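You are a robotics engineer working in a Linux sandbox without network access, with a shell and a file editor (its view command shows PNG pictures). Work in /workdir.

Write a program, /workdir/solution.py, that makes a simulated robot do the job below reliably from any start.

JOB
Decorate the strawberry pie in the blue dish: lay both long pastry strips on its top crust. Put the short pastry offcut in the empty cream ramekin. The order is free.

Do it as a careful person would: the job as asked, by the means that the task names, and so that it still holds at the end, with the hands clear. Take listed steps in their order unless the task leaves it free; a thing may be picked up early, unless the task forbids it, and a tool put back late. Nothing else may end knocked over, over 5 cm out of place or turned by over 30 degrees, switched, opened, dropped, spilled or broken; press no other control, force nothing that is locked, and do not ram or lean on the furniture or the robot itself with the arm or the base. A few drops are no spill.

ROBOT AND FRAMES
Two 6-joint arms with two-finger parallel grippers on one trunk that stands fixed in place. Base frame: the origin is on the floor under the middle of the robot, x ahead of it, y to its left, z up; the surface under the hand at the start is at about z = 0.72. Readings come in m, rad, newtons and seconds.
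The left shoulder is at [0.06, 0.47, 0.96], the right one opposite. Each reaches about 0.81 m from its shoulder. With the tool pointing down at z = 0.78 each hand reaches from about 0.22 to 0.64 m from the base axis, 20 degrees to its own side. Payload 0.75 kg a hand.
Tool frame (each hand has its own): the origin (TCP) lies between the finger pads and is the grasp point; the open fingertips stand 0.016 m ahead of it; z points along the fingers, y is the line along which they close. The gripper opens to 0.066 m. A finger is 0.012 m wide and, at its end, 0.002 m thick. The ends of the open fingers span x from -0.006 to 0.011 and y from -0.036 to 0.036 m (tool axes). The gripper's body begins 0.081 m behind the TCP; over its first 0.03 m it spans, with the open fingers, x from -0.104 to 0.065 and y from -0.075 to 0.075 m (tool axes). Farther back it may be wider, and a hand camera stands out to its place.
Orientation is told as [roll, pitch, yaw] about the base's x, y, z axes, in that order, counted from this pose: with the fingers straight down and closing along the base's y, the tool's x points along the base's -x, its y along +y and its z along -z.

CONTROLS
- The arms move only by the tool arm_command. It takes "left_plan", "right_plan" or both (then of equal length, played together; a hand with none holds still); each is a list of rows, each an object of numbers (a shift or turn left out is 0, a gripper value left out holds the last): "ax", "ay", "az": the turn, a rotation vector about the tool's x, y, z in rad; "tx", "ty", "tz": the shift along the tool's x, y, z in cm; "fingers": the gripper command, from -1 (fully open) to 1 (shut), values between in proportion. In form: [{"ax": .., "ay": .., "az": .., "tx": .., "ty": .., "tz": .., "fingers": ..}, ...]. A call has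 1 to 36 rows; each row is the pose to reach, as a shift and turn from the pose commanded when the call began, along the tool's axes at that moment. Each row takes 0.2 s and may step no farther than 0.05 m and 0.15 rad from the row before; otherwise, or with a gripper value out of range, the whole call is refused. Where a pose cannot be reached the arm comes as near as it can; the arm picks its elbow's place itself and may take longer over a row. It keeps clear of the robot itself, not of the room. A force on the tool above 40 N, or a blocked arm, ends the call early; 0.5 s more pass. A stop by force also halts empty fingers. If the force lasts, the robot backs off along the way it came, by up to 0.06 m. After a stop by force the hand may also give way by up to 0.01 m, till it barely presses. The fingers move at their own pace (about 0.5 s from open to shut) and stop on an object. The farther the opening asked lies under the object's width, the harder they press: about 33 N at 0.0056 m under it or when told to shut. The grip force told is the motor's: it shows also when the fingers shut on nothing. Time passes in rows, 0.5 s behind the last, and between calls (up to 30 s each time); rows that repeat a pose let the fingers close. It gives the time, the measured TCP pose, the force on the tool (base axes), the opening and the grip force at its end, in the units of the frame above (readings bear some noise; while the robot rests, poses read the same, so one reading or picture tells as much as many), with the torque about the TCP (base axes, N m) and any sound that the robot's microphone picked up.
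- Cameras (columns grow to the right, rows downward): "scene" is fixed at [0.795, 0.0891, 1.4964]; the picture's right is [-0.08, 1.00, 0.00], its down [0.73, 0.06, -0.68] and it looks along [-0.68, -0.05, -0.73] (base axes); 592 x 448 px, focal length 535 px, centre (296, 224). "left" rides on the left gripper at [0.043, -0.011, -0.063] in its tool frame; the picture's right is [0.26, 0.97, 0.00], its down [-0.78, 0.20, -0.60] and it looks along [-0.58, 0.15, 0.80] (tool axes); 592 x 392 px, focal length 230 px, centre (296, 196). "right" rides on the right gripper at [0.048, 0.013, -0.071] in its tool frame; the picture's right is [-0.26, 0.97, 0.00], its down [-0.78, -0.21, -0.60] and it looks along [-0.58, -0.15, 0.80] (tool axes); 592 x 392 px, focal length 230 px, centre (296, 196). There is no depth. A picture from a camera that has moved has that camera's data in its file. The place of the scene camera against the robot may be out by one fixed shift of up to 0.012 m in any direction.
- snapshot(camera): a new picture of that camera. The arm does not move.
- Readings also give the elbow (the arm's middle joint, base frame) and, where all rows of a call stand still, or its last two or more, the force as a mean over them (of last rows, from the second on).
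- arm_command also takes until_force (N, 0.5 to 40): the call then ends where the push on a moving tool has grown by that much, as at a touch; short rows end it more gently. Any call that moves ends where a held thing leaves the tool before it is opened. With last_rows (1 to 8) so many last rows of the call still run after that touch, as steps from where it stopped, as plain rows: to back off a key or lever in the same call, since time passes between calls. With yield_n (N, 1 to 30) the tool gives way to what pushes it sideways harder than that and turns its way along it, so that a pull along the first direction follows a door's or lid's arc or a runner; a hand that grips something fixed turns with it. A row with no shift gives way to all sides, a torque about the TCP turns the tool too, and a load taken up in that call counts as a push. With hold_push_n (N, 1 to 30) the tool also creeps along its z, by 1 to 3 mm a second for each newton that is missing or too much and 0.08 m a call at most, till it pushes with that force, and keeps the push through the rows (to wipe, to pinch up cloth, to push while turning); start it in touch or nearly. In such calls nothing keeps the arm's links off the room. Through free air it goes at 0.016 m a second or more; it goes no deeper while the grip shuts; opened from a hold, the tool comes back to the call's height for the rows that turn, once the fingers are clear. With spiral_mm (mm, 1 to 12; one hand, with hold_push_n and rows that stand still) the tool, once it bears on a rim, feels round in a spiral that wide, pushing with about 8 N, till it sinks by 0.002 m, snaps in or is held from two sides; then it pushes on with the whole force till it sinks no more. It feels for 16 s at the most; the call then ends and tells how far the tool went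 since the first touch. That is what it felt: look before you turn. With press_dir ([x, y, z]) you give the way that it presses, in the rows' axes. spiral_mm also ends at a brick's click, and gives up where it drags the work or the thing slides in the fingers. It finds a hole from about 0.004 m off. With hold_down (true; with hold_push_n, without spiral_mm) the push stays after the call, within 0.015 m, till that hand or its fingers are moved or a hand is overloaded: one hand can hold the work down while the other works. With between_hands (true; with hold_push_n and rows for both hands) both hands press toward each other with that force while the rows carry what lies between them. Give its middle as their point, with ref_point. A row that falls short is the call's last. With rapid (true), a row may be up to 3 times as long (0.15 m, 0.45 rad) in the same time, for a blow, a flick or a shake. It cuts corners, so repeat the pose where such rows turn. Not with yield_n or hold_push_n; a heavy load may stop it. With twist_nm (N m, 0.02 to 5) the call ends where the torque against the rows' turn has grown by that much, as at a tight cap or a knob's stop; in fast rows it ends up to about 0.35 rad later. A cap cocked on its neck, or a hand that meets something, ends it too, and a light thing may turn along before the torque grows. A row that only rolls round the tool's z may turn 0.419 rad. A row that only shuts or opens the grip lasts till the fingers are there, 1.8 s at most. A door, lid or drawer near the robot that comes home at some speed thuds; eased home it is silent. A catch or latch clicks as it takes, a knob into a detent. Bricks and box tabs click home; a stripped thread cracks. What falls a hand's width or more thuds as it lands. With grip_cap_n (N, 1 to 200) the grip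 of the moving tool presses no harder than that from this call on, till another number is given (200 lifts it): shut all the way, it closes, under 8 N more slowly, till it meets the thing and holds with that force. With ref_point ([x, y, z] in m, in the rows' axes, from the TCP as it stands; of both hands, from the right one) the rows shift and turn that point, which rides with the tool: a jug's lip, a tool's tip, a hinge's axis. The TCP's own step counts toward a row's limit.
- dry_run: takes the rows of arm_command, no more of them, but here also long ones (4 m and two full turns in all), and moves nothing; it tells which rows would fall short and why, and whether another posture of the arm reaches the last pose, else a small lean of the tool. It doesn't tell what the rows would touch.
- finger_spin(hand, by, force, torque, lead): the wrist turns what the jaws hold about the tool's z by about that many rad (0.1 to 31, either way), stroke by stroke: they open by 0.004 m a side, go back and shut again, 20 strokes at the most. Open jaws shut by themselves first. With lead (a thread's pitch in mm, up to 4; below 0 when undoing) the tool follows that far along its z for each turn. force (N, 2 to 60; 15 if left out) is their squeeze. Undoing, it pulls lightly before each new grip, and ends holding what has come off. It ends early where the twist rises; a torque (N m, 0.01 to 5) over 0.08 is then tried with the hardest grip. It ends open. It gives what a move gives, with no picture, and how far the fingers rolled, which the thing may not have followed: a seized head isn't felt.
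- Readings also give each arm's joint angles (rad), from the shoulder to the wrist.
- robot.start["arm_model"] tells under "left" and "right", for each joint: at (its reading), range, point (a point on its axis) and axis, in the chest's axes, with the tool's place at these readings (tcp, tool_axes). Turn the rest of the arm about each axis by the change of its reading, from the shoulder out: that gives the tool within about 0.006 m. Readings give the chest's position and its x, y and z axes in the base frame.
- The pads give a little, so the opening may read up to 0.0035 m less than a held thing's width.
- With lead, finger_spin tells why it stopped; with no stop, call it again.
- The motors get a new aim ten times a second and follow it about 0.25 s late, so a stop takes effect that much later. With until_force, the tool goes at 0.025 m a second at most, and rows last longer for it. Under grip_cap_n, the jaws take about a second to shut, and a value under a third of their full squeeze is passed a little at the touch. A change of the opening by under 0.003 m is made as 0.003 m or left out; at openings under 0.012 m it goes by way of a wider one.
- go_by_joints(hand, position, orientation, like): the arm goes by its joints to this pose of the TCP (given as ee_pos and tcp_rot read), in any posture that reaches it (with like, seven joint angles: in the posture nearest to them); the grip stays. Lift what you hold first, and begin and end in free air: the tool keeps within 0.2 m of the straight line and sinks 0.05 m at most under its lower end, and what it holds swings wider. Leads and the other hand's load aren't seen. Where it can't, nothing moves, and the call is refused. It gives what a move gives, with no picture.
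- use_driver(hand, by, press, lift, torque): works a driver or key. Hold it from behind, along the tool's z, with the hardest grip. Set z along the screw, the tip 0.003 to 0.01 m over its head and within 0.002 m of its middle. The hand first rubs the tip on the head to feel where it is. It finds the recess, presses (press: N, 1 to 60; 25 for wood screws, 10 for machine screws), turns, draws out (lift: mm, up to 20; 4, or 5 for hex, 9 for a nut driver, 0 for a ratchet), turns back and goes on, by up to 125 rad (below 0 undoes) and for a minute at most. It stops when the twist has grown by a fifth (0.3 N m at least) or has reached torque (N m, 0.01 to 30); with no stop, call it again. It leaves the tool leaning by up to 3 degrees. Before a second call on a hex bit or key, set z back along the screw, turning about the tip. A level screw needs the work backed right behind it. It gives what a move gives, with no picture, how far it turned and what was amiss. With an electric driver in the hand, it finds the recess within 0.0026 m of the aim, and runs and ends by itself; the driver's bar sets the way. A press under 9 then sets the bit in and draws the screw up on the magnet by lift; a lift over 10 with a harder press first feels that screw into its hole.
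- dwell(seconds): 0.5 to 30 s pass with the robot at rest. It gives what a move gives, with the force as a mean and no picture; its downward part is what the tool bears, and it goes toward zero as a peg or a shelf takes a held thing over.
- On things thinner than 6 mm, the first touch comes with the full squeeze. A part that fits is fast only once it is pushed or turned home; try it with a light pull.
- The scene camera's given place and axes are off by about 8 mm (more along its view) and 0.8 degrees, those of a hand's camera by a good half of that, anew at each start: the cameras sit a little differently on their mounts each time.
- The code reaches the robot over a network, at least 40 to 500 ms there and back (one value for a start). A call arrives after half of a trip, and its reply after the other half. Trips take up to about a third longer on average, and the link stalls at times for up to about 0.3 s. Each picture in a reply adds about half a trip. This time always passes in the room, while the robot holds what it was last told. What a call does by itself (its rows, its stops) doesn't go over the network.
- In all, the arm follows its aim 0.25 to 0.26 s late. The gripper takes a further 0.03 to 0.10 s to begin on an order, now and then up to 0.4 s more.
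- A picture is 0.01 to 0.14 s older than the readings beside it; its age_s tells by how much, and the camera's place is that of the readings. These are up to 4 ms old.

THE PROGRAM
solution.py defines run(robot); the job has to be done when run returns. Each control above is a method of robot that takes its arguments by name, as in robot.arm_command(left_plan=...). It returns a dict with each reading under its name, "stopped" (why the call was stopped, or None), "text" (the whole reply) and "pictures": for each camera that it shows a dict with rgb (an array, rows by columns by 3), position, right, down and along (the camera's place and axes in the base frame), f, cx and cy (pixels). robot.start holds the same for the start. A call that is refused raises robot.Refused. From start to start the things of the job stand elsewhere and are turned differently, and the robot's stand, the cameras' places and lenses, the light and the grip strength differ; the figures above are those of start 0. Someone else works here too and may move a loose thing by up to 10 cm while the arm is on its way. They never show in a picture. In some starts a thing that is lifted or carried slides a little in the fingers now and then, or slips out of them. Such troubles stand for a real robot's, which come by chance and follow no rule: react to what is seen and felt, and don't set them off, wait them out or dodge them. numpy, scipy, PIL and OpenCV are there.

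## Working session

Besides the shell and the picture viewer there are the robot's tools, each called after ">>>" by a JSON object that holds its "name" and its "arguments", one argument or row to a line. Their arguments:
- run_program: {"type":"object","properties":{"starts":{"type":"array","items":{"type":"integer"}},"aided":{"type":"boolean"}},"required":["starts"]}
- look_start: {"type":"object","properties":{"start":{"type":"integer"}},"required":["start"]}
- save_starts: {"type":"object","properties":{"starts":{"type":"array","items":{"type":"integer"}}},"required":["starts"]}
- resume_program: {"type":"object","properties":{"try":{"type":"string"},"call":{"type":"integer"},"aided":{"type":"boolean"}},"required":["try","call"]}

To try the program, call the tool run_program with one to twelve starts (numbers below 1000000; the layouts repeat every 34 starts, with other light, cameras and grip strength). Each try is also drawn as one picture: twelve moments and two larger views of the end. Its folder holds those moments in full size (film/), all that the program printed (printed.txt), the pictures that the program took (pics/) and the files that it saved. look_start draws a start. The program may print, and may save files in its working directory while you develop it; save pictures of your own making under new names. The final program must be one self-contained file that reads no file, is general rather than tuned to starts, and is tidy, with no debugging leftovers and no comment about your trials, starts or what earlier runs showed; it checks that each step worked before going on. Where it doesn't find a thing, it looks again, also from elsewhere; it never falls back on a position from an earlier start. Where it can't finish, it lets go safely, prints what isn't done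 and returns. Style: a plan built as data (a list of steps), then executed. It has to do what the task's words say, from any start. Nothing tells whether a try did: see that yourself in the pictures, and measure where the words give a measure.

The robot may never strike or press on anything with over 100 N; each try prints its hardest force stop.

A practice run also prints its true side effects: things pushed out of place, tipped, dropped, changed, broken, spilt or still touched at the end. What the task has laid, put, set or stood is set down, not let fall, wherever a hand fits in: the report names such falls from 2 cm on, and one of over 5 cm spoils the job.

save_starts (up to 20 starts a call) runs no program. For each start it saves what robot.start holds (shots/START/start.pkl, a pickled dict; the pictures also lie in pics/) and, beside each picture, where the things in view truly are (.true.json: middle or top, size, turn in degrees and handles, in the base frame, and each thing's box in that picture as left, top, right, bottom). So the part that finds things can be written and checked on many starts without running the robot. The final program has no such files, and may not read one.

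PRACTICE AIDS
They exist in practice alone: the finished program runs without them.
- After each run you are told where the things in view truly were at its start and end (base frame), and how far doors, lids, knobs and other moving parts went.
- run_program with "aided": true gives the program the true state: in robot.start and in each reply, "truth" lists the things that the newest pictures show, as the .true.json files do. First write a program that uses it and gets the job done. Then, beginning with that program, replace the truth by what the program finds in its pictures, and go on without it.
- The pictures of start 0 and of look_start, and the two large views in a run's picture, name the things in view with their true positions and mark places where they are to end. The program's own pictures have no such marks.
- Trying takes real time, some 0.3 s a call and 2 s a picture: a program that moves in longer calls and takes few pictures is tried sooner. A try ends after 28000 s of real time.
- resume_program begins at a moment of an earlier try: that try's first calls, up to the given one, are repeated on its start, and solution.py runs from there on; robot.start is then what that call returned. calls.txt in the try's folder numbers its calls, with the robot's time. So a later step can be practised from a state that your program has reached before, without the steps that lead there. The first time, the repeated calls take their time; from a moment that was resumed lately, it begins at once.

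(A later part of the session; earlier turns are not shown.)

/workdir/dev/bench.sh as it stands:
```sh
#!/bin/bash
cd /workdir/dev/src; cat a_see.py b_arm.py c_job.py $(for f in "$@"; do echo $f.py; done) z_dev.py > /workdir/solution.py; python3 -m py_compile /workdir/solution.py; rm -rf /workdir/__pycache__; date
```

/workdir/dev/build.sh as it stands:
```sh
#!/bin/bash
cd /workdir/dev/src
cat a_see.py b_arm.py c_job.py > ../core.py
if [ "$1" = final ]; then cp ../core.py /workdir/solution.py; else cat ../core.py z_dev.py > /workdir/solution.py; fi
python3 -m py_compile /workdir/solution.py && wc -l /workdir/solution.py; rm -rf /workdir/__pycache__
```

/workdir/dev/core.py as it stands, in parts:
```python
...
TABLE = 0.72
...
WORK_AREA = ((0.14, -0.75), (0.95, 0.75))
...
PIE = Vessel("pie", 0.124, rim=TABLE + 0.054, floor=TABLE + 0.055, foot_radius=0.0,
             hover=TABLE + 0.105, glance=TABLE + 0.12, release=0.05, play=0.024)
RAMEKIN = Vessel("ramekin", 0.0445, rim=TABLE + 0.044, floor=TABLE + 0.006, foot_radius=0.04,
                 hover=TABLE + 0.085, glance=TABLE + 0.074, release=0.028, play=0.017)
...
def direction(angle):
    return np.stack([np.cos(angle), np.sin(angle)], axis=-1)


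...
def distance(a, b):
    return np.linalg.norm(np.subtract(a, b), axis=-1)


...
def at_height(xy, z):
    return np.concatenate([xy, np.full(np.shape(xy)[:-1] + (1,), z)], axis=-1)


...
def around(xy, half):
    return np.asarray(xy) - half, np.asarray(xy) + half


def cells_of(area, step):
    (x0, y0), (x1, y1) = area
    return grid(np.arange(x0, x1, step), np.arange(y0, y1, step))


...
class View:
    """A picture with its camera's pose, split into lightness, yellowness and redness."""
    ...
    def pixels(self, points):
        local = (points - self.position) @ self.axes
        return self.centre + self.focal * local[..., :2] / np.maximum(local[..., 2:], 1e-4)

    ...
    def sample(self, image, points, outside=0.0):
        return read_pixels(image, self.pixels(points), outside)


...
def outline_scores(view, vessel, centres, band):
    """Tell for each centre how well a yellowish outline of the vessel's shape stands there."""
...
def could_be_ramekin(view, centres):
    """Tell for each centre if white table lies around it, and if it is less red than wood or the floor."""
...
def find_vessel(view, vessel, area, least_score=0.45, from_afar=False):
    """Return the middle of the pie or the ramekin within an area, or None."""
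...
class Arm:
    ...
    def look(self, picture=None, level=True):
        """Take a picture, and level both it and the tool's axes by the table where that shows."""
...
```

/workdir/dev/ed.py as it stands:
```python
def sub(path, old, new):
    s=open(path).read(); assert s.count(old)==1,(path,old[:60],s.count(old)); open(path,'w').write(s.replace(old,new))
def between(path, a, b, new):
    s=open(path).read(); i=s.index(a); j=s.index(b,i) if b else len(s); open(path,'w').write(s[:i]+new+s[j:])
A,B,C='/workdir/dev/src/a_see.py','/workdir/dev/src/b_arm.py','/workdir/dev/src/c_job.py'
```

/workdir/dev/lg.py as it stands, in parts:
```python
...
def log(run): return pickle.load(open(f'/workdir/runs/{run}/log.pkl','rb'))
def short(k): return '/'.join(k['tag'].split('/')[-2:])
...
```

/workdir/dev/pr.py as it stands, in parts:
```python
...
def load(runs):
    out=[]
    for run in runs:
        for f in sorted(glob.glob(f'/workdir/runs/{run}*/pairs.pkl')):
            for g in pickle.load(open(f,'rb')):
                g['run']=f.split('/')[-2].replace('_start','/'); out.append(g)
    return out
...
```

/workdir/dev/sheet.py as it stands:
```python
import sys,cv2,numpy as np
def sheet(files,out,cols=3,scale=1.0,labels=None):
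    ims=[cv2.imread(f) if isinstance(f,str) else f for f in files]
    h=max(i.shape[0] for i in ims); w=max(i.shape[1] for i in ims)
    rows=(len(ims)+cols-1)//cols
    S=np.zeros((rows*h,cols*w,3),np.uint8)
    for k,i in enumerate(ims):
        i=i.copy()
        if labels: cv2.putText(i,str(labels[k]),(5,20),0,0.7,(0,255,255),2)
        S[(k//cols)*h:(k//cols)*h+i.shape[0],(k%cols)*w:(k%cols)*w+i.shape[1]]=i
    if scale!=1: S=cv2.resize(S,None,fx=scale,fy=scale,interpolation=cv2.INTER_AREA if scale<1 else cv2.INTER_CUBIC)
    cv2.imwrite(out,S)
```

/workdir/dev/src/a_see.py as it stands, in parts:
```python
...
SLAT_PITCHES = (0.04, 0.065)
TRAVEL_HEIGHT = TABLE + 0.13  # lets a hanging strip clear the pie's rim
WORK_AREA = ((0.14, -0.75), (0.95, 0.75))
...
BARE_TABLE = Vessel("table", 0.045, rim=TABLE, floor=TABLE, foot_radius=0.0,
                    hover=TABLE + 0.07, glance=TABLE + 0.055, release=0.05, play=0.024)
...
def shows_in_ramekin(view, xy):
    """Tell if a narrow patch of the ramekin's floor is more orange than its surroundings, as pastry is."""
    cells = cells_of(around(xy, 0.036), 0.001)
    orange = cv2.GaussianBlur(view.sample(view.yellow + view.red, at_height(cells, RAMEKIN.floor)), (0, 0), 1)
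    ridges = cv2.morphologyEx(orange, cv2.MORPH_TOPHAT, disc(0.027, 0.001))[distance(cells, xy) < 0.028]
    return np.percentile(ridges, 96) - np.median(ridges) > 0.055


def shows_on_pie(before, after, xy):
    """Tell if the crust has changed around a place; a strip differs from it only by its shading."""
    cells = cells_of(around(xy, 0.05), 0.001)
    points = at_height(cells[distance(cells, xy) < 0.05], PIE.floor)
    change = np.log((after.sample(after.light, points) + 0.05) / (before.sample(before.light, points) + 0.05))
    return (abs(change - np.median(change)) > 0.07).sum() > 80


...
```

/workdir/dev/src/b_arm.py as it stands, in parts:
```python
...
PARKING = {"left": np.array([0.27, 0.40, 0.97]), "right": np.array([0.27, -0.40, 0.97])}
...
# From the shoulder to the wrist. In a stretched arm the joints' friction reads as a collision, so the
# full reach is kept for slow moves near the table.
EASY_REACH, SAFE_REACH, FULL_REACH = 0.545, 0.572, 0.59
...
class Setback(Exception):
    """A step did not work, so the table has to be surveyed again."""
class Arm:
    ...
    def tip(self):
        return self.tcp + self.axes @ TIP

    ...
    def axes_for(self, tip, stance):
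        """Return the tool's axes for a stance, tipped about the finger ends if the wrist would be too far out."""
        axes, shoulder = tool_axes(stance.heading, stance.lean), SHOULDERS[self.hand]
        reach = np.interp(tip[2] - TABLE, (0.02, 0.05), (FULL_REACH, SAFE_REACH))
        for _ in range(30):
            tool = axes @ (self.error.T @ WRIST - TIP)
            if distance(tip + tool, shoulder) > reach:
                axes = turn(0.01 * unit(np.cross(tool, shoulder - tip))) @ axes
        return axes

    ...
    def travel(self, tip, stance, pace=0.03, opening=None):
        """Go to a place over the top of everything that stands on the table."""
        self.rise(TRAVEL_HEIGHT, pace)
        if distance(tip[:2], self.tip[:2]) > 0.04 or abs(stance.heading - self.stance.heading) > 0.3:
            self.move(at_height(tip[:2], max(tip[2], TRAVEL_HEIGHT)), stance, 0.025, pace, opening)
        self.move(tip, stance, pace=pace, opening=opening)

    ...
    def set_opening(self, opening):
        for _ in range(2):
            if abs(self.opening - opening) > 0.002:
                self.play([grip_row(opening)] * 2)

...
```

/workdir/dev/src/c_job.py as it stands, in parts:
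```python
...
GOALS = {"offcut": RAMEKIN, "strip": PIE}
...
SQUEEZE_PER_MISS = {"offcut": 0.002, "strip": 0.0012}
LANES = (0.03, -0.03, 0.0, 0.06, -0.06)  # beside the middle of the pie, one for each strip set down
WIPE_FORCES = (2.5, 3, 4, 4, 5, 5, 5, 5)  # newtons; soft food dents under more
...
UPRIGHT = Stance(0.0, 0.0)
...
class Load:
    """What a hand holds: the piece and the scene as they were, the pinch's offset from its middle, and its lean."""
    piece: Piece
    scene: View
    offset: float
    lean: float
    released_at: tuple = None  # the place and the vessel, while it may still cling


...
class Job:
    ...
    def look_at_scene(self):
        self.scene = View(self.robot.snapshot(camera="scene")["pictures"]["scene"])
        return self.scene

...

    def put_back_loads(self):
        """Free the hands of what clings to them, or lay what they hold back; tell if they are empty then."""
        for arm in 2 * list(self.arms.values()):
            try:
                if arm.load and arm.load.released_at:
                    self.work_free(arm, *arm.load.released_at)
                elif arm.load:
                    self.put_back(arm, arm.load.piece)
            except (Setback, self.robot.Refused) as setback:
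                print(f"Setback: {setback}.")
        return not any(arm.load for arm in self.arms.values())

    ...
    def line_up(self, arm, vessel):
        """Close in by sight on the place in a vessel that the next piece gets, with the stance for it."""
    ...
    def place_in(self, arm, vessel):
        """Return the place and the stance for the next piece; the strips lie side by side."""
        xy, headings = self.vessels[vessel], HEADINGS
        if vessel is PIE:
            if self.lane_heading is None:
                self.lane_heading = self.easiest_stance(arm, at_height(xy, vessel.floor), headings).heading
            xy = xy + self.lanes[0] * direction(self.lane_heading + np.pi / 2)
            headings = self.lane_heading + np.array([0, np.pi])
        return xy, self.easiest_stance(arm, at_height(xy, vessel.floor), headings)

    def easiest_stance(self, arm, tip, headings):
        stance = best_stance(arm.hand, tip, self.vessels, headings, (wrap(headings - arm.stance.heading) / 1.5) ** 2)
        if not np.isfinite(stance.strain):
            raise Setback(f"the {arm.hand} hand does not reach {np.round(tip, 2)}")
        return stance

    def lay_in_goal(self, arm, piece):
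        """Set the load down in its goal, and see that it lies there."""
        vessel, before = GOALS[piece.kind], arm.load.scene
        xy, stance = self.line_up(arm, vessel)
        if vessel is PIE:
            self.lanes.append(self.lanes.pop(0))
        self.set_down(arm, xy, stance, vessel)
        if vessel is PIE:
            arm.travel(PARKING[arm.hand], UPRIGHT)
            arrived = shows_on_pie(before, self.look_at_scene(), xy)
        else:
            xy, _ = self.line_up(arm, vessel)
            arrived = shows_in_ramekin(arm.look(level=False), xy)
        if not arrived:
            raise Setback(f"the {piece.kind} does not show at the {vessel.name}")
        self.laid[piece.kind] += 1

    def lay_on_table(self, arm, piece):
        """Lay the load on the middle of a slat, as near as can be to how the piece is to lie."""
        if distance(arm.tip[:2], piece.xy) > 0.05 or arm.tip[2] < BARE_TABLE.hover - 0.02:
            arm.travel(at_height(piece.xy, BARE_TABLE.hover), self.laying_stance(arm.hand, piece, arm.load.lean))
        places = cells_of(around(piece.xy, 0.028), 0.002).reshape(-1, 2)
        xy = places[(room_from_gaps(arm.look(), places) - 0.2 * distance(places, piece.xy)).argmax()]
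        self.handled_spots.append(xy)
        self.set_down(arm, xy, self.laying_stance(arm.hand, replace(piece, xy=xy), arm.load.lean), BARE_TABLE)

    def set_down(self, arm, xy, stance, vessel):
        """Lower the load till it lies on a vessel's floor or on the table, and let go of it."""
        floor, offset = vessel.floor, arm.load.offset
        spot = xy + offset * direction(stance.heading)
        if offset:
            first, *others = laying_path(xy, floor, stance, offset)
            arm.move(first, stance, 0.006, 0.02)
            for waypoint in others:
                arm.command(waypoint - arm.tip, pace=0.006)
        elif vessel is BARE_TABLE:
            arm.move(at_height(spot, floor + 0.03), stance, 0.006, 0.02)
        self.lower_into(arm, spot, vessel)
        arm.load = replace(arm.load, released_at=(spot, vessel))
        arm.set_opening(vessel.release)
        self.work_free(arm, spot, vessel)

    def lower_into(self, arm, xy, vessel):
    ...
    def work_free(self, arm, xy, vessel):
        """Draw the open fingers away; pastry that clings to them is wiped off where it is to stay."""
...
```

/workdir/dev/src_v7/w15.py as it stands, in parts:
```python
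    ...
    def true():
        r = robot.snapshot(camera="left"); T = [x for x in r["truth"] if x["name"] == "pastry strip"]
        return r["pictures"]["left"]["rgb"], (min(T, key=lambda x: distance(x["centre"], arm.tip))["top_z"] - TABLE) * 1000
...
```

```bash
cd /workdir; python3 - <<'E'
import sys; sys.path.insert(0,'dev')
from ed import *
between(A,'def could_be_ramekin(','def find_vessel(','''def could_be_ramekin(view, centres):
    """Tell for each centre if white table lies around it, and if it is less red than wood or the floor."""
    normals = direction(np.linspace(0, 2 * np.pi, 24, endpoint=False))
    outside = at_height(centres[:, None] + 0.075 * normals, TABLE)
    inside = at_height(centres[:, None] + np.vstack([0.02 * normals, 0.036 * normals]), RAMEKIN.rim)
    tint = view.yellow - np.median(view.yellow[view.light > 0.8])
    white = view.sample(1.0 * (view.light > 0.5) * (tint < 0.07), outside)
    cream = view.sample((view.light > 0.2) * (tint > 0.07) * np.sign(0.155 - view.red), inside)
    return (white.mean(axis=1) > 0.22) & (cream.mean(axis=1) > 0.1)


''')
E
dev/build.sh >/dev/null; python3 dev/ves.py 0; python3 - <<'E'
import sys,glob,json,pickle; sys.path.insert(0,'/workdir/dev')
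from core import *
from sheet import sheet
ims=[];labs=[]
for s in (114,61,52):
    d=f'shots/{s}'; S=pickle.load(open(d+'/start.pkl','rb')); v=View(S['pictures']['scene'])
    T=json.load(open(glob.glob(d+'/pics/*scene.true.json')[0])); T=T if isinstance(T,list) else T.get('things',T)
    R=[t for t in T if t['name']=='strawberry pie']; xy=np.array(R[0].get('centre',R[0].get('middle'))[:2])
    c=cells_of(WORK_AREA,0.006).reshape(-1,2); sc=outline_scores(v,PIE,c,0.0112); near=distance(c,xy)<0.06
    im=v.rgb[...,::-1].copy(); lab=str(s)
    for m,col in ((near,(0,255,0)),(~near,(0,0,255))):
        b=c[m][sc[m].argmax()]; lab+=' %.2f'%sc[m].max(); print(s,b,xy)
        cv2.polylines(im,[v.pixels(at_height(b+0.124*direction(np.linspace(0,6.3,30)),PIE.rim)).astype(np.int32)],True,col,1)
    ims.append(im); labs.append(lab)
sheet(ims,'dev/view/a.png',3,0.8,labs)
E
```

```text
109
[[ 52.     0.2    0.34   0.87   0.27   3.     0.  ]
 [147.     0.54   0.36   0.79   0.33   3.     0.  ]
 [ 42.     0.54   0.34   0.84   0.29   3.     0.  ]
 [115.     0.59   0.37   0.88   0.49   3.     0.  ]
 [119.     0.53   0.29   0.91   0.3    3.     0.  ]
 [144.     0.59   0.34   0.82   0.44   3.     0.  ]
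 [149.     0.6    0.34   0.94   0.32   3.     0.  ]]
[[114.     0.84   0.23   0.83   0.81   3.     0.  ]
 [ 61.     0.82   0.31   0.39   0.36   3.     0.  ]
 [ 66.     0.79   0.46   0.58   0.33   3.     0.  ]
 [103.     0.76   0.22   0.61   0.36   3.     0.  ]
 [118.     0.82   0.35   0.69   0.4    3.     0.  ]]
pieces [(62, 2, 0)]
114 [0.362 0.288] [0.372 0.337]
114 [0.362 0.276] [0.372 0.337]
61 [0.41  0.378] [0.372 0.337]
61 [0.416 0.432] [0.372 0.337]
52 [0.38  0.354] [0.378 0.36 ]
52 [ 0.428 -0.222] [0.378 0.36 ]
```

View /workdir/dev/view/a.png

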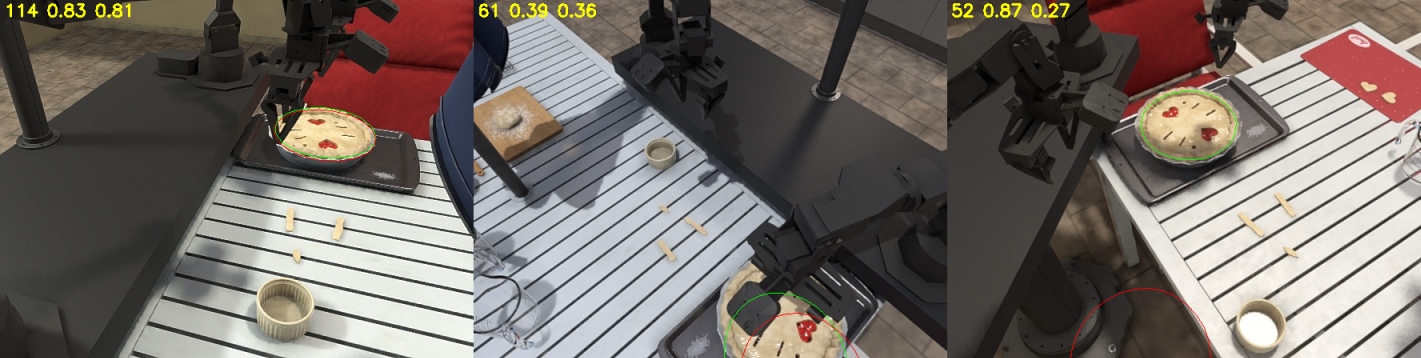

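```bash
cd /workdir; python3 - <<'E'
import sys,glob,os; sys.path.insert(0,'dev')
from lg import *
from core import *
n=0
for d in sorted(glob.glob('runs/06[4-7]*')):
    run=os.path.basename(d)
    if not os.path.exists(d+'/log.pkl'): continue
    out=[]
    for i,(nm,k,r) in enumerate(log(run)):
        if nm=='snapshot' and k['tag'].endswith('survey') and k['camera']!='scene':
            T=[t for t in r.get('truth',[]) if t['name']=='ramekin']
            if not T: continue
            v=View(r['pictures'][k['camera']]); xy=np.array(T[0]['centre'][:2])
            a,b=(find_vessel(v,RAMEKIN,around(xy,0.1),0.6,f) for f in (False,True))
            if a is not None or b is not None: out.append((i,a is not None,b is not None))
    if out: print(run,out)
E
```

```text
064_start13 [(280, True, True)]
064_start6 [(164, True, True), (297, True, True)]
064_start8 [(586, True, True), (680, True, True)]
065_start26 [(61, True, True), (64, True, True), (71, True, True), (184, True, True), (187, True, True), (209, True, True), (212, True, True), (219, True, True), (235, True, True), (239, True, True), (246, True, True), (263, True, True), (266, True, True), (273, True, True), (290, True, True), (295, True, True), (303, True, True), (318, True, True), (321, True, True), (328, True, True)]
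065_start42 [(119, True, True), (138, True, True), (198, True, True), (213, True, True), (227, True, True), (242, True, True), (256, True, True), (268, True, True), (283, True, True), (295, True, True), (309, True, True), (322, True, True), (335, True, True), (348, True, True), (361, True, True), (374, True, True)]
065_start47 [(290, True, False), (293, True, True), (303, True, False), (306, True, True), (316, True, False), (319, True, True)]
066_start44 [(78, True, True)]
066_start47 [(333, True, False), (336, True, True), (351, True, True)]
066_start51 [(202, True, True), (214, True, True), (218, True, True)]
066_start52 [(4, True, True), (7, True, True), (157, True, True), (160, True, True), (176, True, True), (268, True, True), (271, True, True), (287, True, True), (332, True, True), (344, True, True), (348, True, True)]
067_start108 [(270, True, True)]
```

```bash
cd /workdir; python3 - <<'E'
import sys; sys.path.insert(0,'dev')
from ed import *
sub(C,'''        return xy, self.easiest_stance(arm, at_height(xy, vessel.floor), headings)
''','''        stance = self.easiest_stance(arm, at_height(xy, vessel.floor), headings)
        if vessel is RAMEKIN:
            xy = xy + 0.012 * np.tan(stance.lean) * direction(stance.heading)  # leaning fingers clear the near rim
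        return xy, stance
''')
sub(C,'''            xy, _ = self.line_up(arm, vessel)
            arrived = shows_in_ramekin(arm.look(level=False), xy)
''','''            self.line_up(arm, vessel)
            arrived = shows_in_ramekin(arm.look(level=False), self.vessels[vessel])
''')
E
dev/build.sh >/dev/null; dev/bench.sh probe
```

```text
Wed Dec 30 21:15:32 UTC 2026
```

>>> {"name": "run_program", "arguments": {
  "starts": [147,149,160,161,162,163,164,165,166,167,168,169],
  "aided": true
}}

```text
start 147: the program ran to its end; ended at 299 s after 222 calls; force stops 0; side effects: none; picture: runs/068_start147/film.png
truly, at the start (base frame, m): pastry offcut middle [0.379, -0.07, 0.722]; ramekin middle [0.256, -0.147, 0.743], turned -174.0 degrees; pastry strip middle [0.349, 0.028, 0.722]; strawberry pie middle [0.372, 0.337, 0.753]; pastry strip middle [0.449, 0.035, 0.722]; pie dish middle [0.372, 0.334, 0.751], turned 0.0 degrees; baking sheet middle [0.39, 0.33, 0.729], turned 0.0 degrees
truly, at the end (base frame, m): pastry offcut middle [0.242, -0.231, 0.731]; ramekin middle [0.242, -0.226, 0.743], turned -171.0 degrees; pastry strip middle [0.323, 0.323, 0.778]; strawberry pie middle [0.372, 0.337, 0.753]; pastry strip middle [0.374, 0.31, 0.778]; pie dish middle [0.372, 0.334, 0.751], turned 0.0 degrees; baking sheet middle [0.39, 0.33, 0.729], turned 0.0 degrees
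o40R 14.8 >11.1 gone:41 Setback: the offcut did not come up.
s47L 16.7 >12.5 >p H50 f57^11:0 ok
s37L 13.3 >9.9 >p H38 H82:140 w f64^16:0 ok
o36R 8.9 >4.1 >r H51 f51:1 ok
calls 223 real 947

start 149: the program ran to its end; ended at 363 s after 320 calls; force stops 1, the hardest at 40 N; side effects: none; picture: runs/068_start149/film.png
truly, at the start (base frame, m): pastry offcut middle [0.671, 0.077, 0.722]; ramekin middle [0.647, -0.142, 0.743], turned -91.0 degrees; pastry strip middle [0.581, 0.125, 0.722]; strawberry pie middle [0.378, 0.36, 0.753]; pastry strip middle [0.646, 0.201, 0.722]; pie dish middle [0.38, 0.358, 0.751], turned 45.0 degrees; baking sheet middle [0.396, 0.368, 0.729], turned 45.0 degrees
truly, at the end (base frame, m): pastry offcut middle [0.662, -0.142, 0.731]; ramekin middle [0.647, -0.146, 0.743], turned -90.0 degrees; pastry strip middle [0.364, 0.333, 0.783]; strawberry pie middle [0.378, 0.36, 0.753]; pastry strip middle [0.414, 0.385, 0.78]; pie dish middle [0.38, 0.358, 0.751], turned 45.0 degrees; baking sheet middle [0.396, 0.368, 0.729], turned 45.0 degrees
s67L l24 16.6 >10.8! >9.8 >p H39 f45^14:0 ok
s59L l16 13.0 >8.5! >7.5 f45^14:16 Setback: the strip did not come up.
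s59L l16 7.6 >3.0 >p H42 f55^17:0 ok
o65L l42 14.3 >5.4 >t H36 f31:0 o44R l22 13.3 >6.6! >5.6 >r H33   STOP 236 ['set_down', 'set_opening', 'play'] stopped in row 1 (right hand): the force on the tool passed its limit at 40 N (the readings are from after the stop); the commanded pose is now the measured one
Setback: the right hand ran into something.
f36:0 Setback: the offcut is not where it was.
Setback: the offcut is not where it was.
Setback: the offcut is not where it was.
Setback: the offcut is not where it was.
Setback: the offcut is not where it was.
Setback: the offcut is not where it was.
Setback: the offcut is not where it was.
Not done: 1 of 1 offcut(s) not seen to lie at the ramekin.
calls 321 real 724

start 160: the program ran to its end; ended at 175 s after 156 calls; force stops 0; side effects: none; picture: runs/068_start160/film.png
truly, at the start (base frame, m): pastry offcut middle [0.379, -0.07, 0.722]; ramekin middle [0.256, -0.161, 0.743], turned -23.0 degrees; pastry strip middle [0.349, 0.028, 0.722]; strawberry pie middle [0.372, 0.337, 0.753]; pastry strip middle [0.449, 0.035, 0.722]; pie dish middle [0.372, 0.334, 0.751], turned 0.0 degrees; baking sheet middle [0.39, 0.33, 0.729], turned 0.0 degrees
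truly, at the end (base frame, m): pastry offcut middle [0.256, -0.161, 0.73]; ramekin middle [0.256, -0.161, 0.743], turned -23.0 degrees; pastry strip middle [0.346, 0.323, 0.782]; strawberry pie middle [0.372, 0.337, 0.753]; pastry strip middle [0.384, 0.322, 0.782]; pie dish middle [0.372, 0.334, 0.751], turned 0.0 degrees; baking sheet middle [0.39, 0.33, 0.729], turned 0.0 degrees
o42R 14.1 >10.6 >r H33 f36:0 ok
s48L 16.7 >12.4! >7.4 >p H51 f46^22:0 ok
s39L 13.3 >9.9 >p H38 f47^22:0 ok
calls 157 real 537

start 161: the program ran to its end; ended at 202 s after 173 calls; force stops 0; side effects: none; picture: runs/068_start161/film.png
truly, at the start (base frame, m): pastry offcut middle [0.379, 0.03, 0.722]; ramekin middle [0.341, -0.152, 0.743], turned -81.0 degrees; pastry strip middle [0.349, 0.128, 0.722]; strawberry pie middle [0.372, 0.437, 0.753]; pastry strip middle [0.449, 0.135, 0.722]; pie dish middle [0.372, 0.434, 0.751], turned 0.0 degrees; baking sheet middle [0.39, 0.43, 0.729], turned 0.0 degrees
truly, at the end (base frame, m): pastry offcut middle [0.345, -0.154, 0.73]; ramekin middle [0.341, -0.152, 0.743], turned -81.0 degrees; pastry strip middle [0.353, 0.409, 0.782]; strawberry pie middle [0.372, 0.437, 0.753]; pastry strip middle [0.411, 0.437, 0.781]; pie dish middle [0.372, 0.434, 0.751], turned 0.0 degrees; baking sheet middle [0.39, 0.43, 0.729], turned 0.0 degrees
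o39R l6 14.5 >10.1 >r H38 f37:0 ok
s46L 17.1 >12.8 >p H52 f52^15:0 ok
s36L 13.3 >10.0! >7.9! >5.0! >p H41 f56^17:0 ok
calls 174 real 590

start 162: the program ran to its end; ended at 167 s after 151 calls; force stops 0; side effects: none; picture: runs/068_start162/film.png
truly, at the start (base frame, m): pastry offcut middle [0.379, 0.03, 0.722]; ramekin middle [0.378, -0.146, 0.743], turned -64.0 degrees; pastry strip middle [0.349, 0.128, 0.722]; strawberry pie middle [0.372, 0.437, 0.753]; pastry strip middle [0.449, 0.135, 0.722]; pie dish middle [0.372, 0.434, 0.751], turned 0.0 degrees; baking sheet middle [0.39, 0.43, 0.729], turned 0.0 degrees
truly, at the end (base frame, m): pastry offcut middle [0.377, -0.149, 0.73]; ramekin middle [0.378, -0.146, 0.743], turned -64.0 degrees; pastry strip middle [0.36, 0.405, 0.781]; strawberry pie middle [0.372, 0.437, 0.753]; pastry strip middle [0.379, 0.416, 0.78]; pie dish middle [0.372, 0.434, 0.751], turned 0.0 degrees; baking sheet middle [0.39, 0.43, 0.729], turned 0.0 degrees
o39R l6 15.3 >10.7 >r H36 f36:0 ok
s46L 16.6 >12.4 >p H51 f59^23:0 ok
s36L 13.3 >9.9 >p H42 f51^14:0 ok
calls 152 real 528

start 163: the program ran to its end; ended at 169 s after 167 calls; force stops 0; side effects: none; picture: runs/068_start163/film.png
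truly, at the start (base frame, m): pastry offcut middle [0.379, -0.07, 0.722]; ramekin middle [0.274, -0.216, 0.743], turned -7.0 degrees; pastry strip middle [0.349, 0.028, 0.722]; strawberry pie middle [0.372, 0.337, 0.753]; pastry strip middle [0.449, 0.035, 0.722]; pie dish middle [0.372, 0.334, 0.751], turned 0.0 degrees; baking sheet middle [0.39, 0.33, 0.729], turned 0.0 degrees
truly, at the end (base frame, m): pastry offcut middle [0.295, -0.283, 0.73]; ramekin middle [0.293, -0.279, 0.743], turned -7.0 degrees; pastry strip middle [0.353, 0.313, 0.782]; strawberry pie middle [0.372, 0.337, 0.753]; pastry strip middle [0.407, 0.337, 0.78]; pie dish middle [0.372, 0.334, 0.751], turned 0.0 degrees; baking sheet middle [0.39, 0.33, 0.729], turned 0.0 degrees
o38R 14.4 >10.8! >9.1 >r H38 f37:0 ok
s45L 16.9 >12.6 >p H52 f55^12:0 ok
s35L 13.8 >10.3 >p H40 f55^14:0 ok
calls 168 real 453

start 164: the program ran to its end; ended at 187 s after 178 calls; force stops 0; side effects: none; picture: runs/068_start164/film.png
truly, at the start (base frame, m): pastry offcut middle [0.379, -0.07, 0.722]; ramekin middle [0.294, -0.16, 0.743], turned -142.0 degrees; pastry strip middle [0.349, 0.028, 0.722]; strawberry pie middle [0.372, 0.337, 0.753]; pastry strip middle [0.449, 0.035, 0.722]; pie dish middle [0.372, 0.334, 0.751], turned 0.0 degrees; baking sheet middle [0.39, 0.33, 0.729], turned 0.0 degrees
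truly, at the end (base frame, m): pastry offcut middle [0.298, -0.161, 0.73]; ramekin middle [0.294, -0.16, 0.743], turned -142.0 degrees; pastry strip middle [0.345, 0.32, 0.785]; strawberry pie middle [0.372, 0.337, 0.753]; pastry strip middle [0.429, 0.321, 0.779]; pie dish middle [0.372, 0.334, 0.751], turned 0.0 degrees; baking sheet middle [0.39, 0.33, 0.729], turned 0.0 degrees
o39R 14.0 >10.4! >7.1 >r H36 f39:0 ok
s46L 16.4 >12.3 >p H65 f73^11:0 ok
s35L 13.1 >9.7! >6.5! >5.5 >p H43 f56^16:0 ok
calls 179 real 637

start 165: the program ran to its end; ended at 263 s after 205 calls; force stops 0; side effects: none; picture: runs/068_start165/film.png
truly, at the start (base frame, m): pastry offcut middle [0.379, -0.07, 0.722]; ramekin middle [0.293, -0.187, 0.743], turned -151.0 degrees; pastry strip middle [0.349, 0.028, 0.722]; strawberry pie middle [0.372, 0.337, 0.753]; pastry strip middle [0.449, 0.035, 0.722]; pie dish middle [0.372, 0.334, 0.751], turned 0.0 degrees; baking sheet middle [0.39, 0.33, 0.729], turned 0.0 degrees
truly, at the end (base frame, m): pastry offcut middle [0.302, -0.178, 0.731]; ramekin middle [0.293, -0.187, 0.743], turned -151.0 degrees; pastry strip middle [0.349, 0.319, 0.78]; strawberry pie middle [0.372, 0.337, 0.753]; pastry strip middle [0.403, 0.345, 0.779]; pie dish middle [0.372, 0.334, 0.751], turned 0.0 degrees; baking sheet middle [0.39, 0.33, 0.729], turned 0.0 degrees
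Setback: the offcut is not where it was.
s44L 17.2 >12.8! >11.8 >p H51 f58^9:0 ok
s34L 14.1 >10.5 >p H40 f57^15:0 ok
o37R 24.8 >16.5 gone:0 Setback: the offcut did not come up.
o37R 18.2 >9.6 >r H32 f34:0 ok
calls 206 real 616

start 166: the program ran to its end; ended at 206 s after 170 calls; force stops 0; side effects: none; picture: runs/068_start166/film.png
truly, at the start (base frame, m): pastry offcut middle [0.379, -0.07, 0.722]; ramekin middle [0.242, -0.174, 0.743], turned -41.0 degrees; pastry strip middle [0.349, 0.028, 0.722]; strawberry pie middle [0.372, 0.337, 0.753]; pastry strip middle [0.449, 0.035, 0.722]; pie dish middle [0.372, 0.334, 0.751], turned 0.0 degrees; baking sheet middle [0.39, 0.33, 0.729], turned 0.0 degrees
truly, at the end (base frame, m): pastry offcut middle [0.237, -0.168, 0.73]; ramekin middle [0.242, -0.175, 0.743], turned -42.0 degrees; pastry strip middle [0.404, 0.342, 0.782]; strawberry pie middle [0.372, 0.337, 0.753]; pastry strip middle [0.344, 0.309, 0.779]; pie dish middle [0.372, 0.334, 0.751], turned 0.0 degrees; baking sheet middle [0.39, 0.33, 0.729], turned 0.0 degrees
o38R 14.0 >10.5 >r H37 f36:3 ok
s45L 13.3 >10.0 >p H41 f52^14:0 ok
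s35L 16.9 >12.6 >p H50 f60^8:0 ok
calls 171 real 512

start 167: the program ran to its end; ended at 267 s after 223 calls; force stops 0; side effects: none; picture: runs/068_start167/film.png
truly, at the start (base frame, m): pastry offcut middle [0.379, -0.02, 0.722]; ramekin middle [0.313, -0.121, 0.743], turned -2.0 degrees; pastry strip middle [0.349, 0.078, 0.722]; strawberry pie middle [0.372, 0.387, 0.753]; pastry strip middle [0.449, 0.085, 0.722]; pie dish middle [0.372, 0.384, 0.751], turned 0.0 degrees; baking sheet middle [0.39, 0.38, 0.729], turned 0.0 degrees
truly, at the end (base frame, m): pastry offcut middle [0.313, -0.121, 0.73]; ramekin middle [0.313, -0.121, 0.743], turned -2.0 degrees; pastry strip middle [0.338, 0.377, 0.781]; strawberry pie middle [0.372, 0.387, 0.753]; pastry strip middle [0.372, 0.379, 0.78]; pie dish middle [0.372, 0.384, 0.751], turned 0.0 degrees; baking sheet middle [0.39, 0.38, 0.729], turned 0.0 degrees
o38R 15.0 >11.2 >r H33 f33:0 ok
s46L 16.6 >12.4! >10.4! >9.4! gone:91 >p gone gone:0 Setback: the strip does not show at the pie.
s35L 13.1 >9.8 >p H40 f53^13:0 ok
s44L 9.3 >5.3 >p H57 f59^12:0 ok
calls 224 real 615

start 168: the program ran to its end; ended at 197 s after 160 calls; force stops 0; side effects: none; picture: runs/068_start168/film.png
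truly, at the start (base frame, m): pastry offcut middle [0.379, -0.02, 0.722]; ramekin middle [0.263, -0.229, 0.743], turned -124.0 degrees; pastry strip middle [0.349, 0.078, 0.722]; strawberry pie middle [0.372, 0.387, 0.753]; pastry strip middle [0.449, 0.085, 0.722]; pie dish middle [0.372, 0.384, 0.751], turned 0.0 degrees; baking sheet middle [0.39, 0.38, 0.729], turned 0.0 degrees
truly, at the end (base frame, m): pastry offcut middle [0.319, -0.179, 0.73]; ramekin middle [0.319, -0.175, 0.743], turned -125.0 degrees; pastry strip middle [0.4, 0.397, 0.782]; strawberry pie middle [0.372, 0.387, 0.753]; pastry strip middle [0.371, 0.291, 0.779]; pie dish middle [0.372, 0.384, 0.751], turned 0.0 degrees; baking sheet middle [0.39, 0.38, 0.729], turned 0.0 degrees
o38R 14.3 >10.6 >r H36 f37:0 ok
s35L 10.7 >7.8 >p H42 f53^15:0 ok
s44L 16.6 >12.4 >p H156 f137^10:0 ok
calls 161 real 561

start 169: the program ran to its end; ended at 259 s after 214 calls; force stops 0; side effects: none; picture: runs/068_start169/film.png
truly, at the start (base frame, m): pastry offcut middle [0.379, -0.07, 0.722]; ramekin middle [0.393, -0.28, 0.743], turned -176.0 degrees; pastry strip middle [0.349, 0.028, 0.722]; strawberry pie middle [0.372, 0.337, 0.753]; pastry strip middle [0.449, 0.035, 0.722]; pie dish middle [0.372, 0.334, 0.751], turned 0.0 degrees; baking sheet middle [0.39, 0.33, 0.729], turned 0.0 degrees
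truly, at the end (base frame, m): pastry offcut middle [0.402, -0.285, 0.732]; ramekin middle [0.393, -0.28, 0.743], turned -176.0 degrees; pastry strip middle [0.349, 0.325, 0.782]; strawberry pie middle [0.372, 0.337, 0.753]; pastry strip middle [0.408, 0.342, 0.78]; pie dish middle [0.372, 0.334, 0.751], turned 0.0 degrees; baking sheet middle [0.39, 0.33, 0.729], turned 0.0 degrees
o38R 14.3 >10.7! >9.7! >8.7! >r f41 f41:0 Setback: the offcut does not show at the ramekin.
o39R 11.9 >8.9 >r H40 f29:0 ok
s46L 16.8 >12.6 >p H50 f53^14:0 ok
s35L 10.5 >7.6 >p H39 f56^14:0 ok
calls 215 real 618
```

```bash
cd /workdir; cat dev/ends.py; python3 dev/ends.py 068
```

```text
import sys,glob,os
sys.path.insert(0,'/workdir/dev')
from lg import *
ims,labs=[],[]
for d in sorted(glob.glob(f'/workdir/runs/{sys.argv[1]}_start*'),key=lambda d:int(d.split('start')[1])):
    if len(sys.argv)>2 and d.split('start')[1] not in sys.argv[2:]: continue
    f=sorted(glob.glob(d+'/pics/*scene.png'))[-1]; im=cv2.imread(f)
    ims.append(im[190:448,40:592]); labs.append(d.split('start')[1])
sheet(ims,'/workdir/dev/view/a.png',3,1,labs)
```

View /workdir/dev/view/a.png

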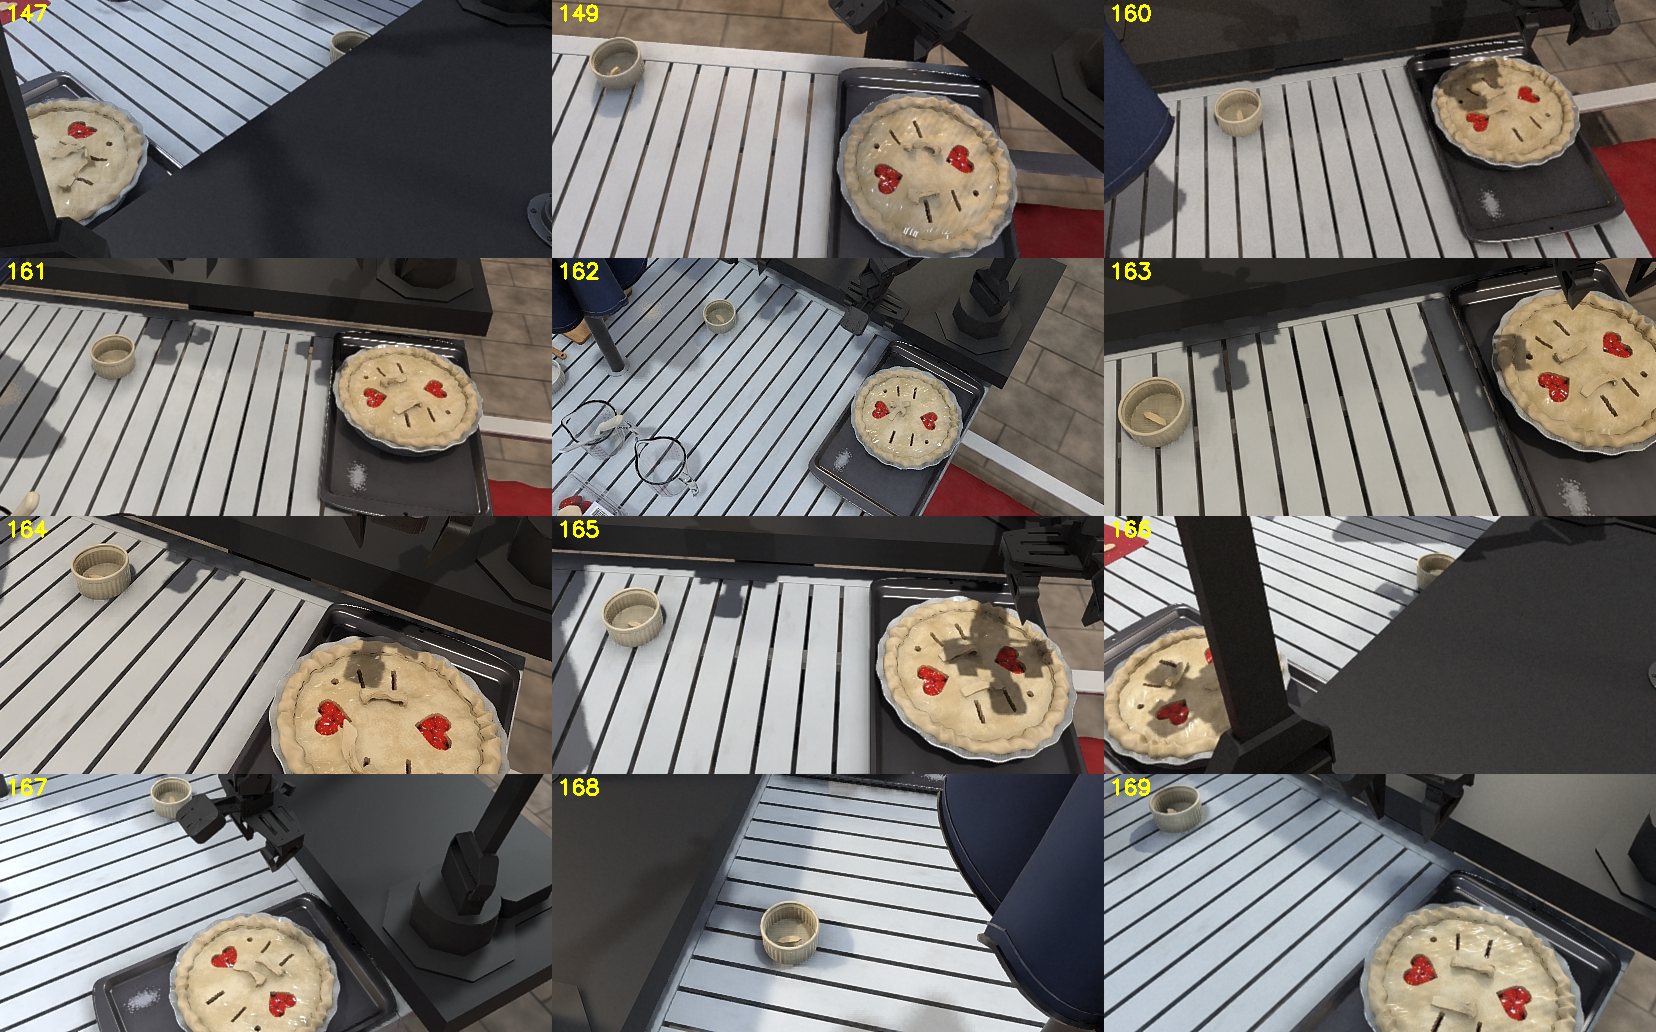

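```bash
cd /workdir; python3 - <<'E'
import sys; sys.path.insert(0,'dev')
from lg import *
from core import *
L=log('068_start168'); ims=[];labs=[]
for i,(n,k,r) in enumerate(L):
    if i>118 and n=='snapshot':
        T=[t for t in r.get('truth',[]) if t['name']=='pastry strip']
        print(i,short(k),k['camera'],[(t['centre'],t['top_z']) for t in T][-1:])
        p=r['pictures'][k['camera']]
        if k['camera']=='scene':
            u,w=View(p).pixels(np.array([0.372,0.33,0.78])).astype(int); im=cv2.copyMakeBorder(p['rgb'],200,200,200,200,cv2.BORDER_CONSTANT)[w+130:w+270,u+95:u+305]; im=cv2.resize(im,(592,392),interpolation=cv2.INTER_CUBIC)
        else: im=p['rgb']
        ims.append(im[...,::-1]); labs.append(str(i))
sheet(ims[-8:],'dev/view/a.png',4,0.65,labs[-8:])
E
```

```text
127 pinch/look_at_scene scene [([0.449, 0.085, 0.722], 0.724)]
134 carry/look_at_scene scene [([0.365, 0.295, 0.794], 0.83)]
135 lay_in_goal/line_up left [([0.365, 0.295, 0.793], 0.83)]
136 <lambda>/_state left [([0.365, 0.295, 0.793], 0.83)]
152 pastry_at_fingers/pastry_at_fingers left [([0.371, 0.291, 0.779], 0.785)]
154 pastry_at_fingers/pastry_at_fingers left [([0.371, 0.291, 0.779], 0.785)]
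157 lay_in_goal/look_at_scene scene [([0.371, 0.291, 0.779], 0.785)]
160 survey/look_at_scene scene [([0.371, 0.291, 0.779], 0.785)]
```

View /workdir/dev/view/a.png

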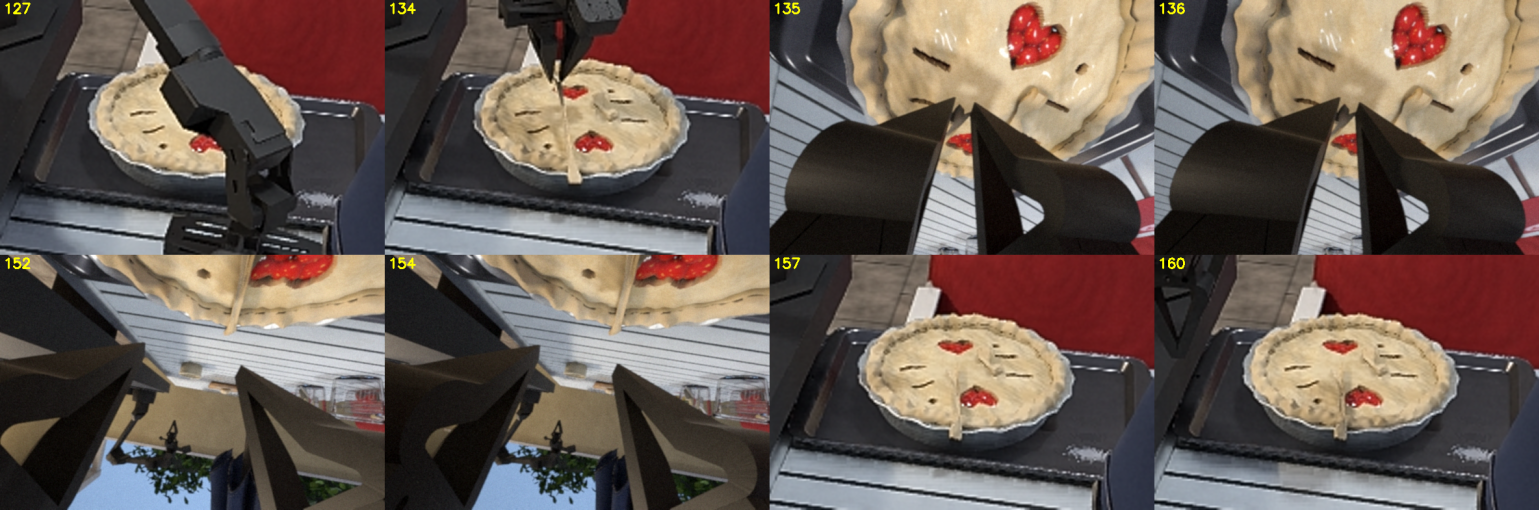

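```bash
cd /workdir; python3 - <<'E'
import sys; sys.path.insert(0,'dev')
from ed import *
sub(A,'TRAVEL_HEIGHT = TABLE + 0.13 ','TRAVEL_HEIGHT = TABLE + 0.145 ')
sub(C,'LANES = (0.03, -0.03, 0.0, 0.06, -0.06)','LANES = (0.037, -0.037, 0.0)')
sub(B,'reach = np.interp(tip[2] - TABLE, (0.02, 0.05), (FULL_REACH, SAFE_REACH))','reach = SAFE_REACH if self.load else np.interp(tip[2] - TABLE, (0.02, 0.05), (FULL_REACH, SAFE_REACH))')
sub(B,'full reach is kept for slow moves near the table.','full reach is kept for taking things from the table.')
between(C,'    def lay_in_goal(','    def lay_on_table(','''    def lay_in_goal(self, arm, piece):
        vessel = GOALS[piece.kind]
        xy, stance = self.line_up(arm, vessel)
        if vessel is PIE:
            self.lanes.append(self.lanes.pop(0))
        self.set_down(arm, xy, stance, vessel)

''')
sub(C,'''        arm.load = replace(arm.load, released_at=(spot, vessel))
        arm.set_opening(vessel.release)
        self.work_free(arm, spot, vessel)
''','''        arm.load = replace(arm.load, resting_place=(spot, vessel))
        self.let_go(arm, arm.load)

    def let_go(self, arm, load):
        """Leave a load where it has been set down; in its goal it counts once it is seen to lie there."""
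        xy, vessel = load.resting_place
        arm.set_opening(vessel.release)
        self.work_free(arm, xy, vessel)
        if vessel is BARE_TABLE:
            return
        if vessel is PIE:
            arm.travel(PARKING[arm.hand], UPRIGHT)
            arrived = shows_on_pie(load.scene, self.look_at_scene(), xy)
        else:
            self.line_up(arm, vessel)
            arrived = shows_in_ramekin(arm.look(level=False), self.vessels[vessel])
        if not arrived:
            raise Setback(f"the {load.piece.kind} does not show at the {vessel.name}")
        self.laid[load.piece.kind] += 1
''')
sub(C,'    released_at: tuple = None  # the place and the vessel, while it may still cling','    resting_place: tuple = None  # the place and the vessel, once it has been set down')
sub(C,'''                if arm.load and arm.load.released_at:
                    self.work_free(arm, *arm.load.released_at)
''','''                if arm.load and arm.load.resting_place:
                    self.let_go(arm, arm.load)
''')
sub(C,'"""Free the hands of what clings to them, or lay what they hold back; tell if they are empty then."""','"""Let go of what has been set down, and lay back what is still carried; tell if the hands are empty."""')
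s=open(C).read().replace('put_back_loads','empty_hands'); open(C,'w').write(s)
E
dev/build.sh final; python3 -m pyflakes solution.py 2>&1 | head; awk 'length>120{print FILENAME": "FNR": "length}' dev/src/a_see.py dev/src/b_arm.py dev/src/c_job.py; python3 - <<'E'
import re,ast
s=open('/workdir/solution.py').read(); t=ast.parse(s)
names=set()
for n in ast.walk(t):
    if isinstance(n,(ast.FunctionDef,ast.ClassDef)): names.add(n.name)
for n in t.body:
    if isinstance(n,ast.Assign):
        for x in ast.walk(n.targets[0]):
            if isinstance(x,ast.Name): names.add(x.id)
print([n for n in names if len(re.findall(r'\b'+n+r'\b',s))<2])
E
```

```text
1155 /workdir/solution.py
python3.13: No module named pyflakes
dev/src/a_see.py: 281: 126
dev/src/a_see.py: 287: 121
dev/src/a_see.py: 312: 123
dev/src/a_see.py: 322: 125
dev/src/b_arm.py: 62: 121
dev/src/b_arm.py: 218: 130
dev/src/c_job.py: 150: 122
dev/src/c_job.py: 191: 123
dev/src/c_job.py: 260: 121
dev/src/c_job.py: 329: 126
dev/src/c_job.py: 367: 122
dev/src/c_job.py: 469: 127
['run']
```

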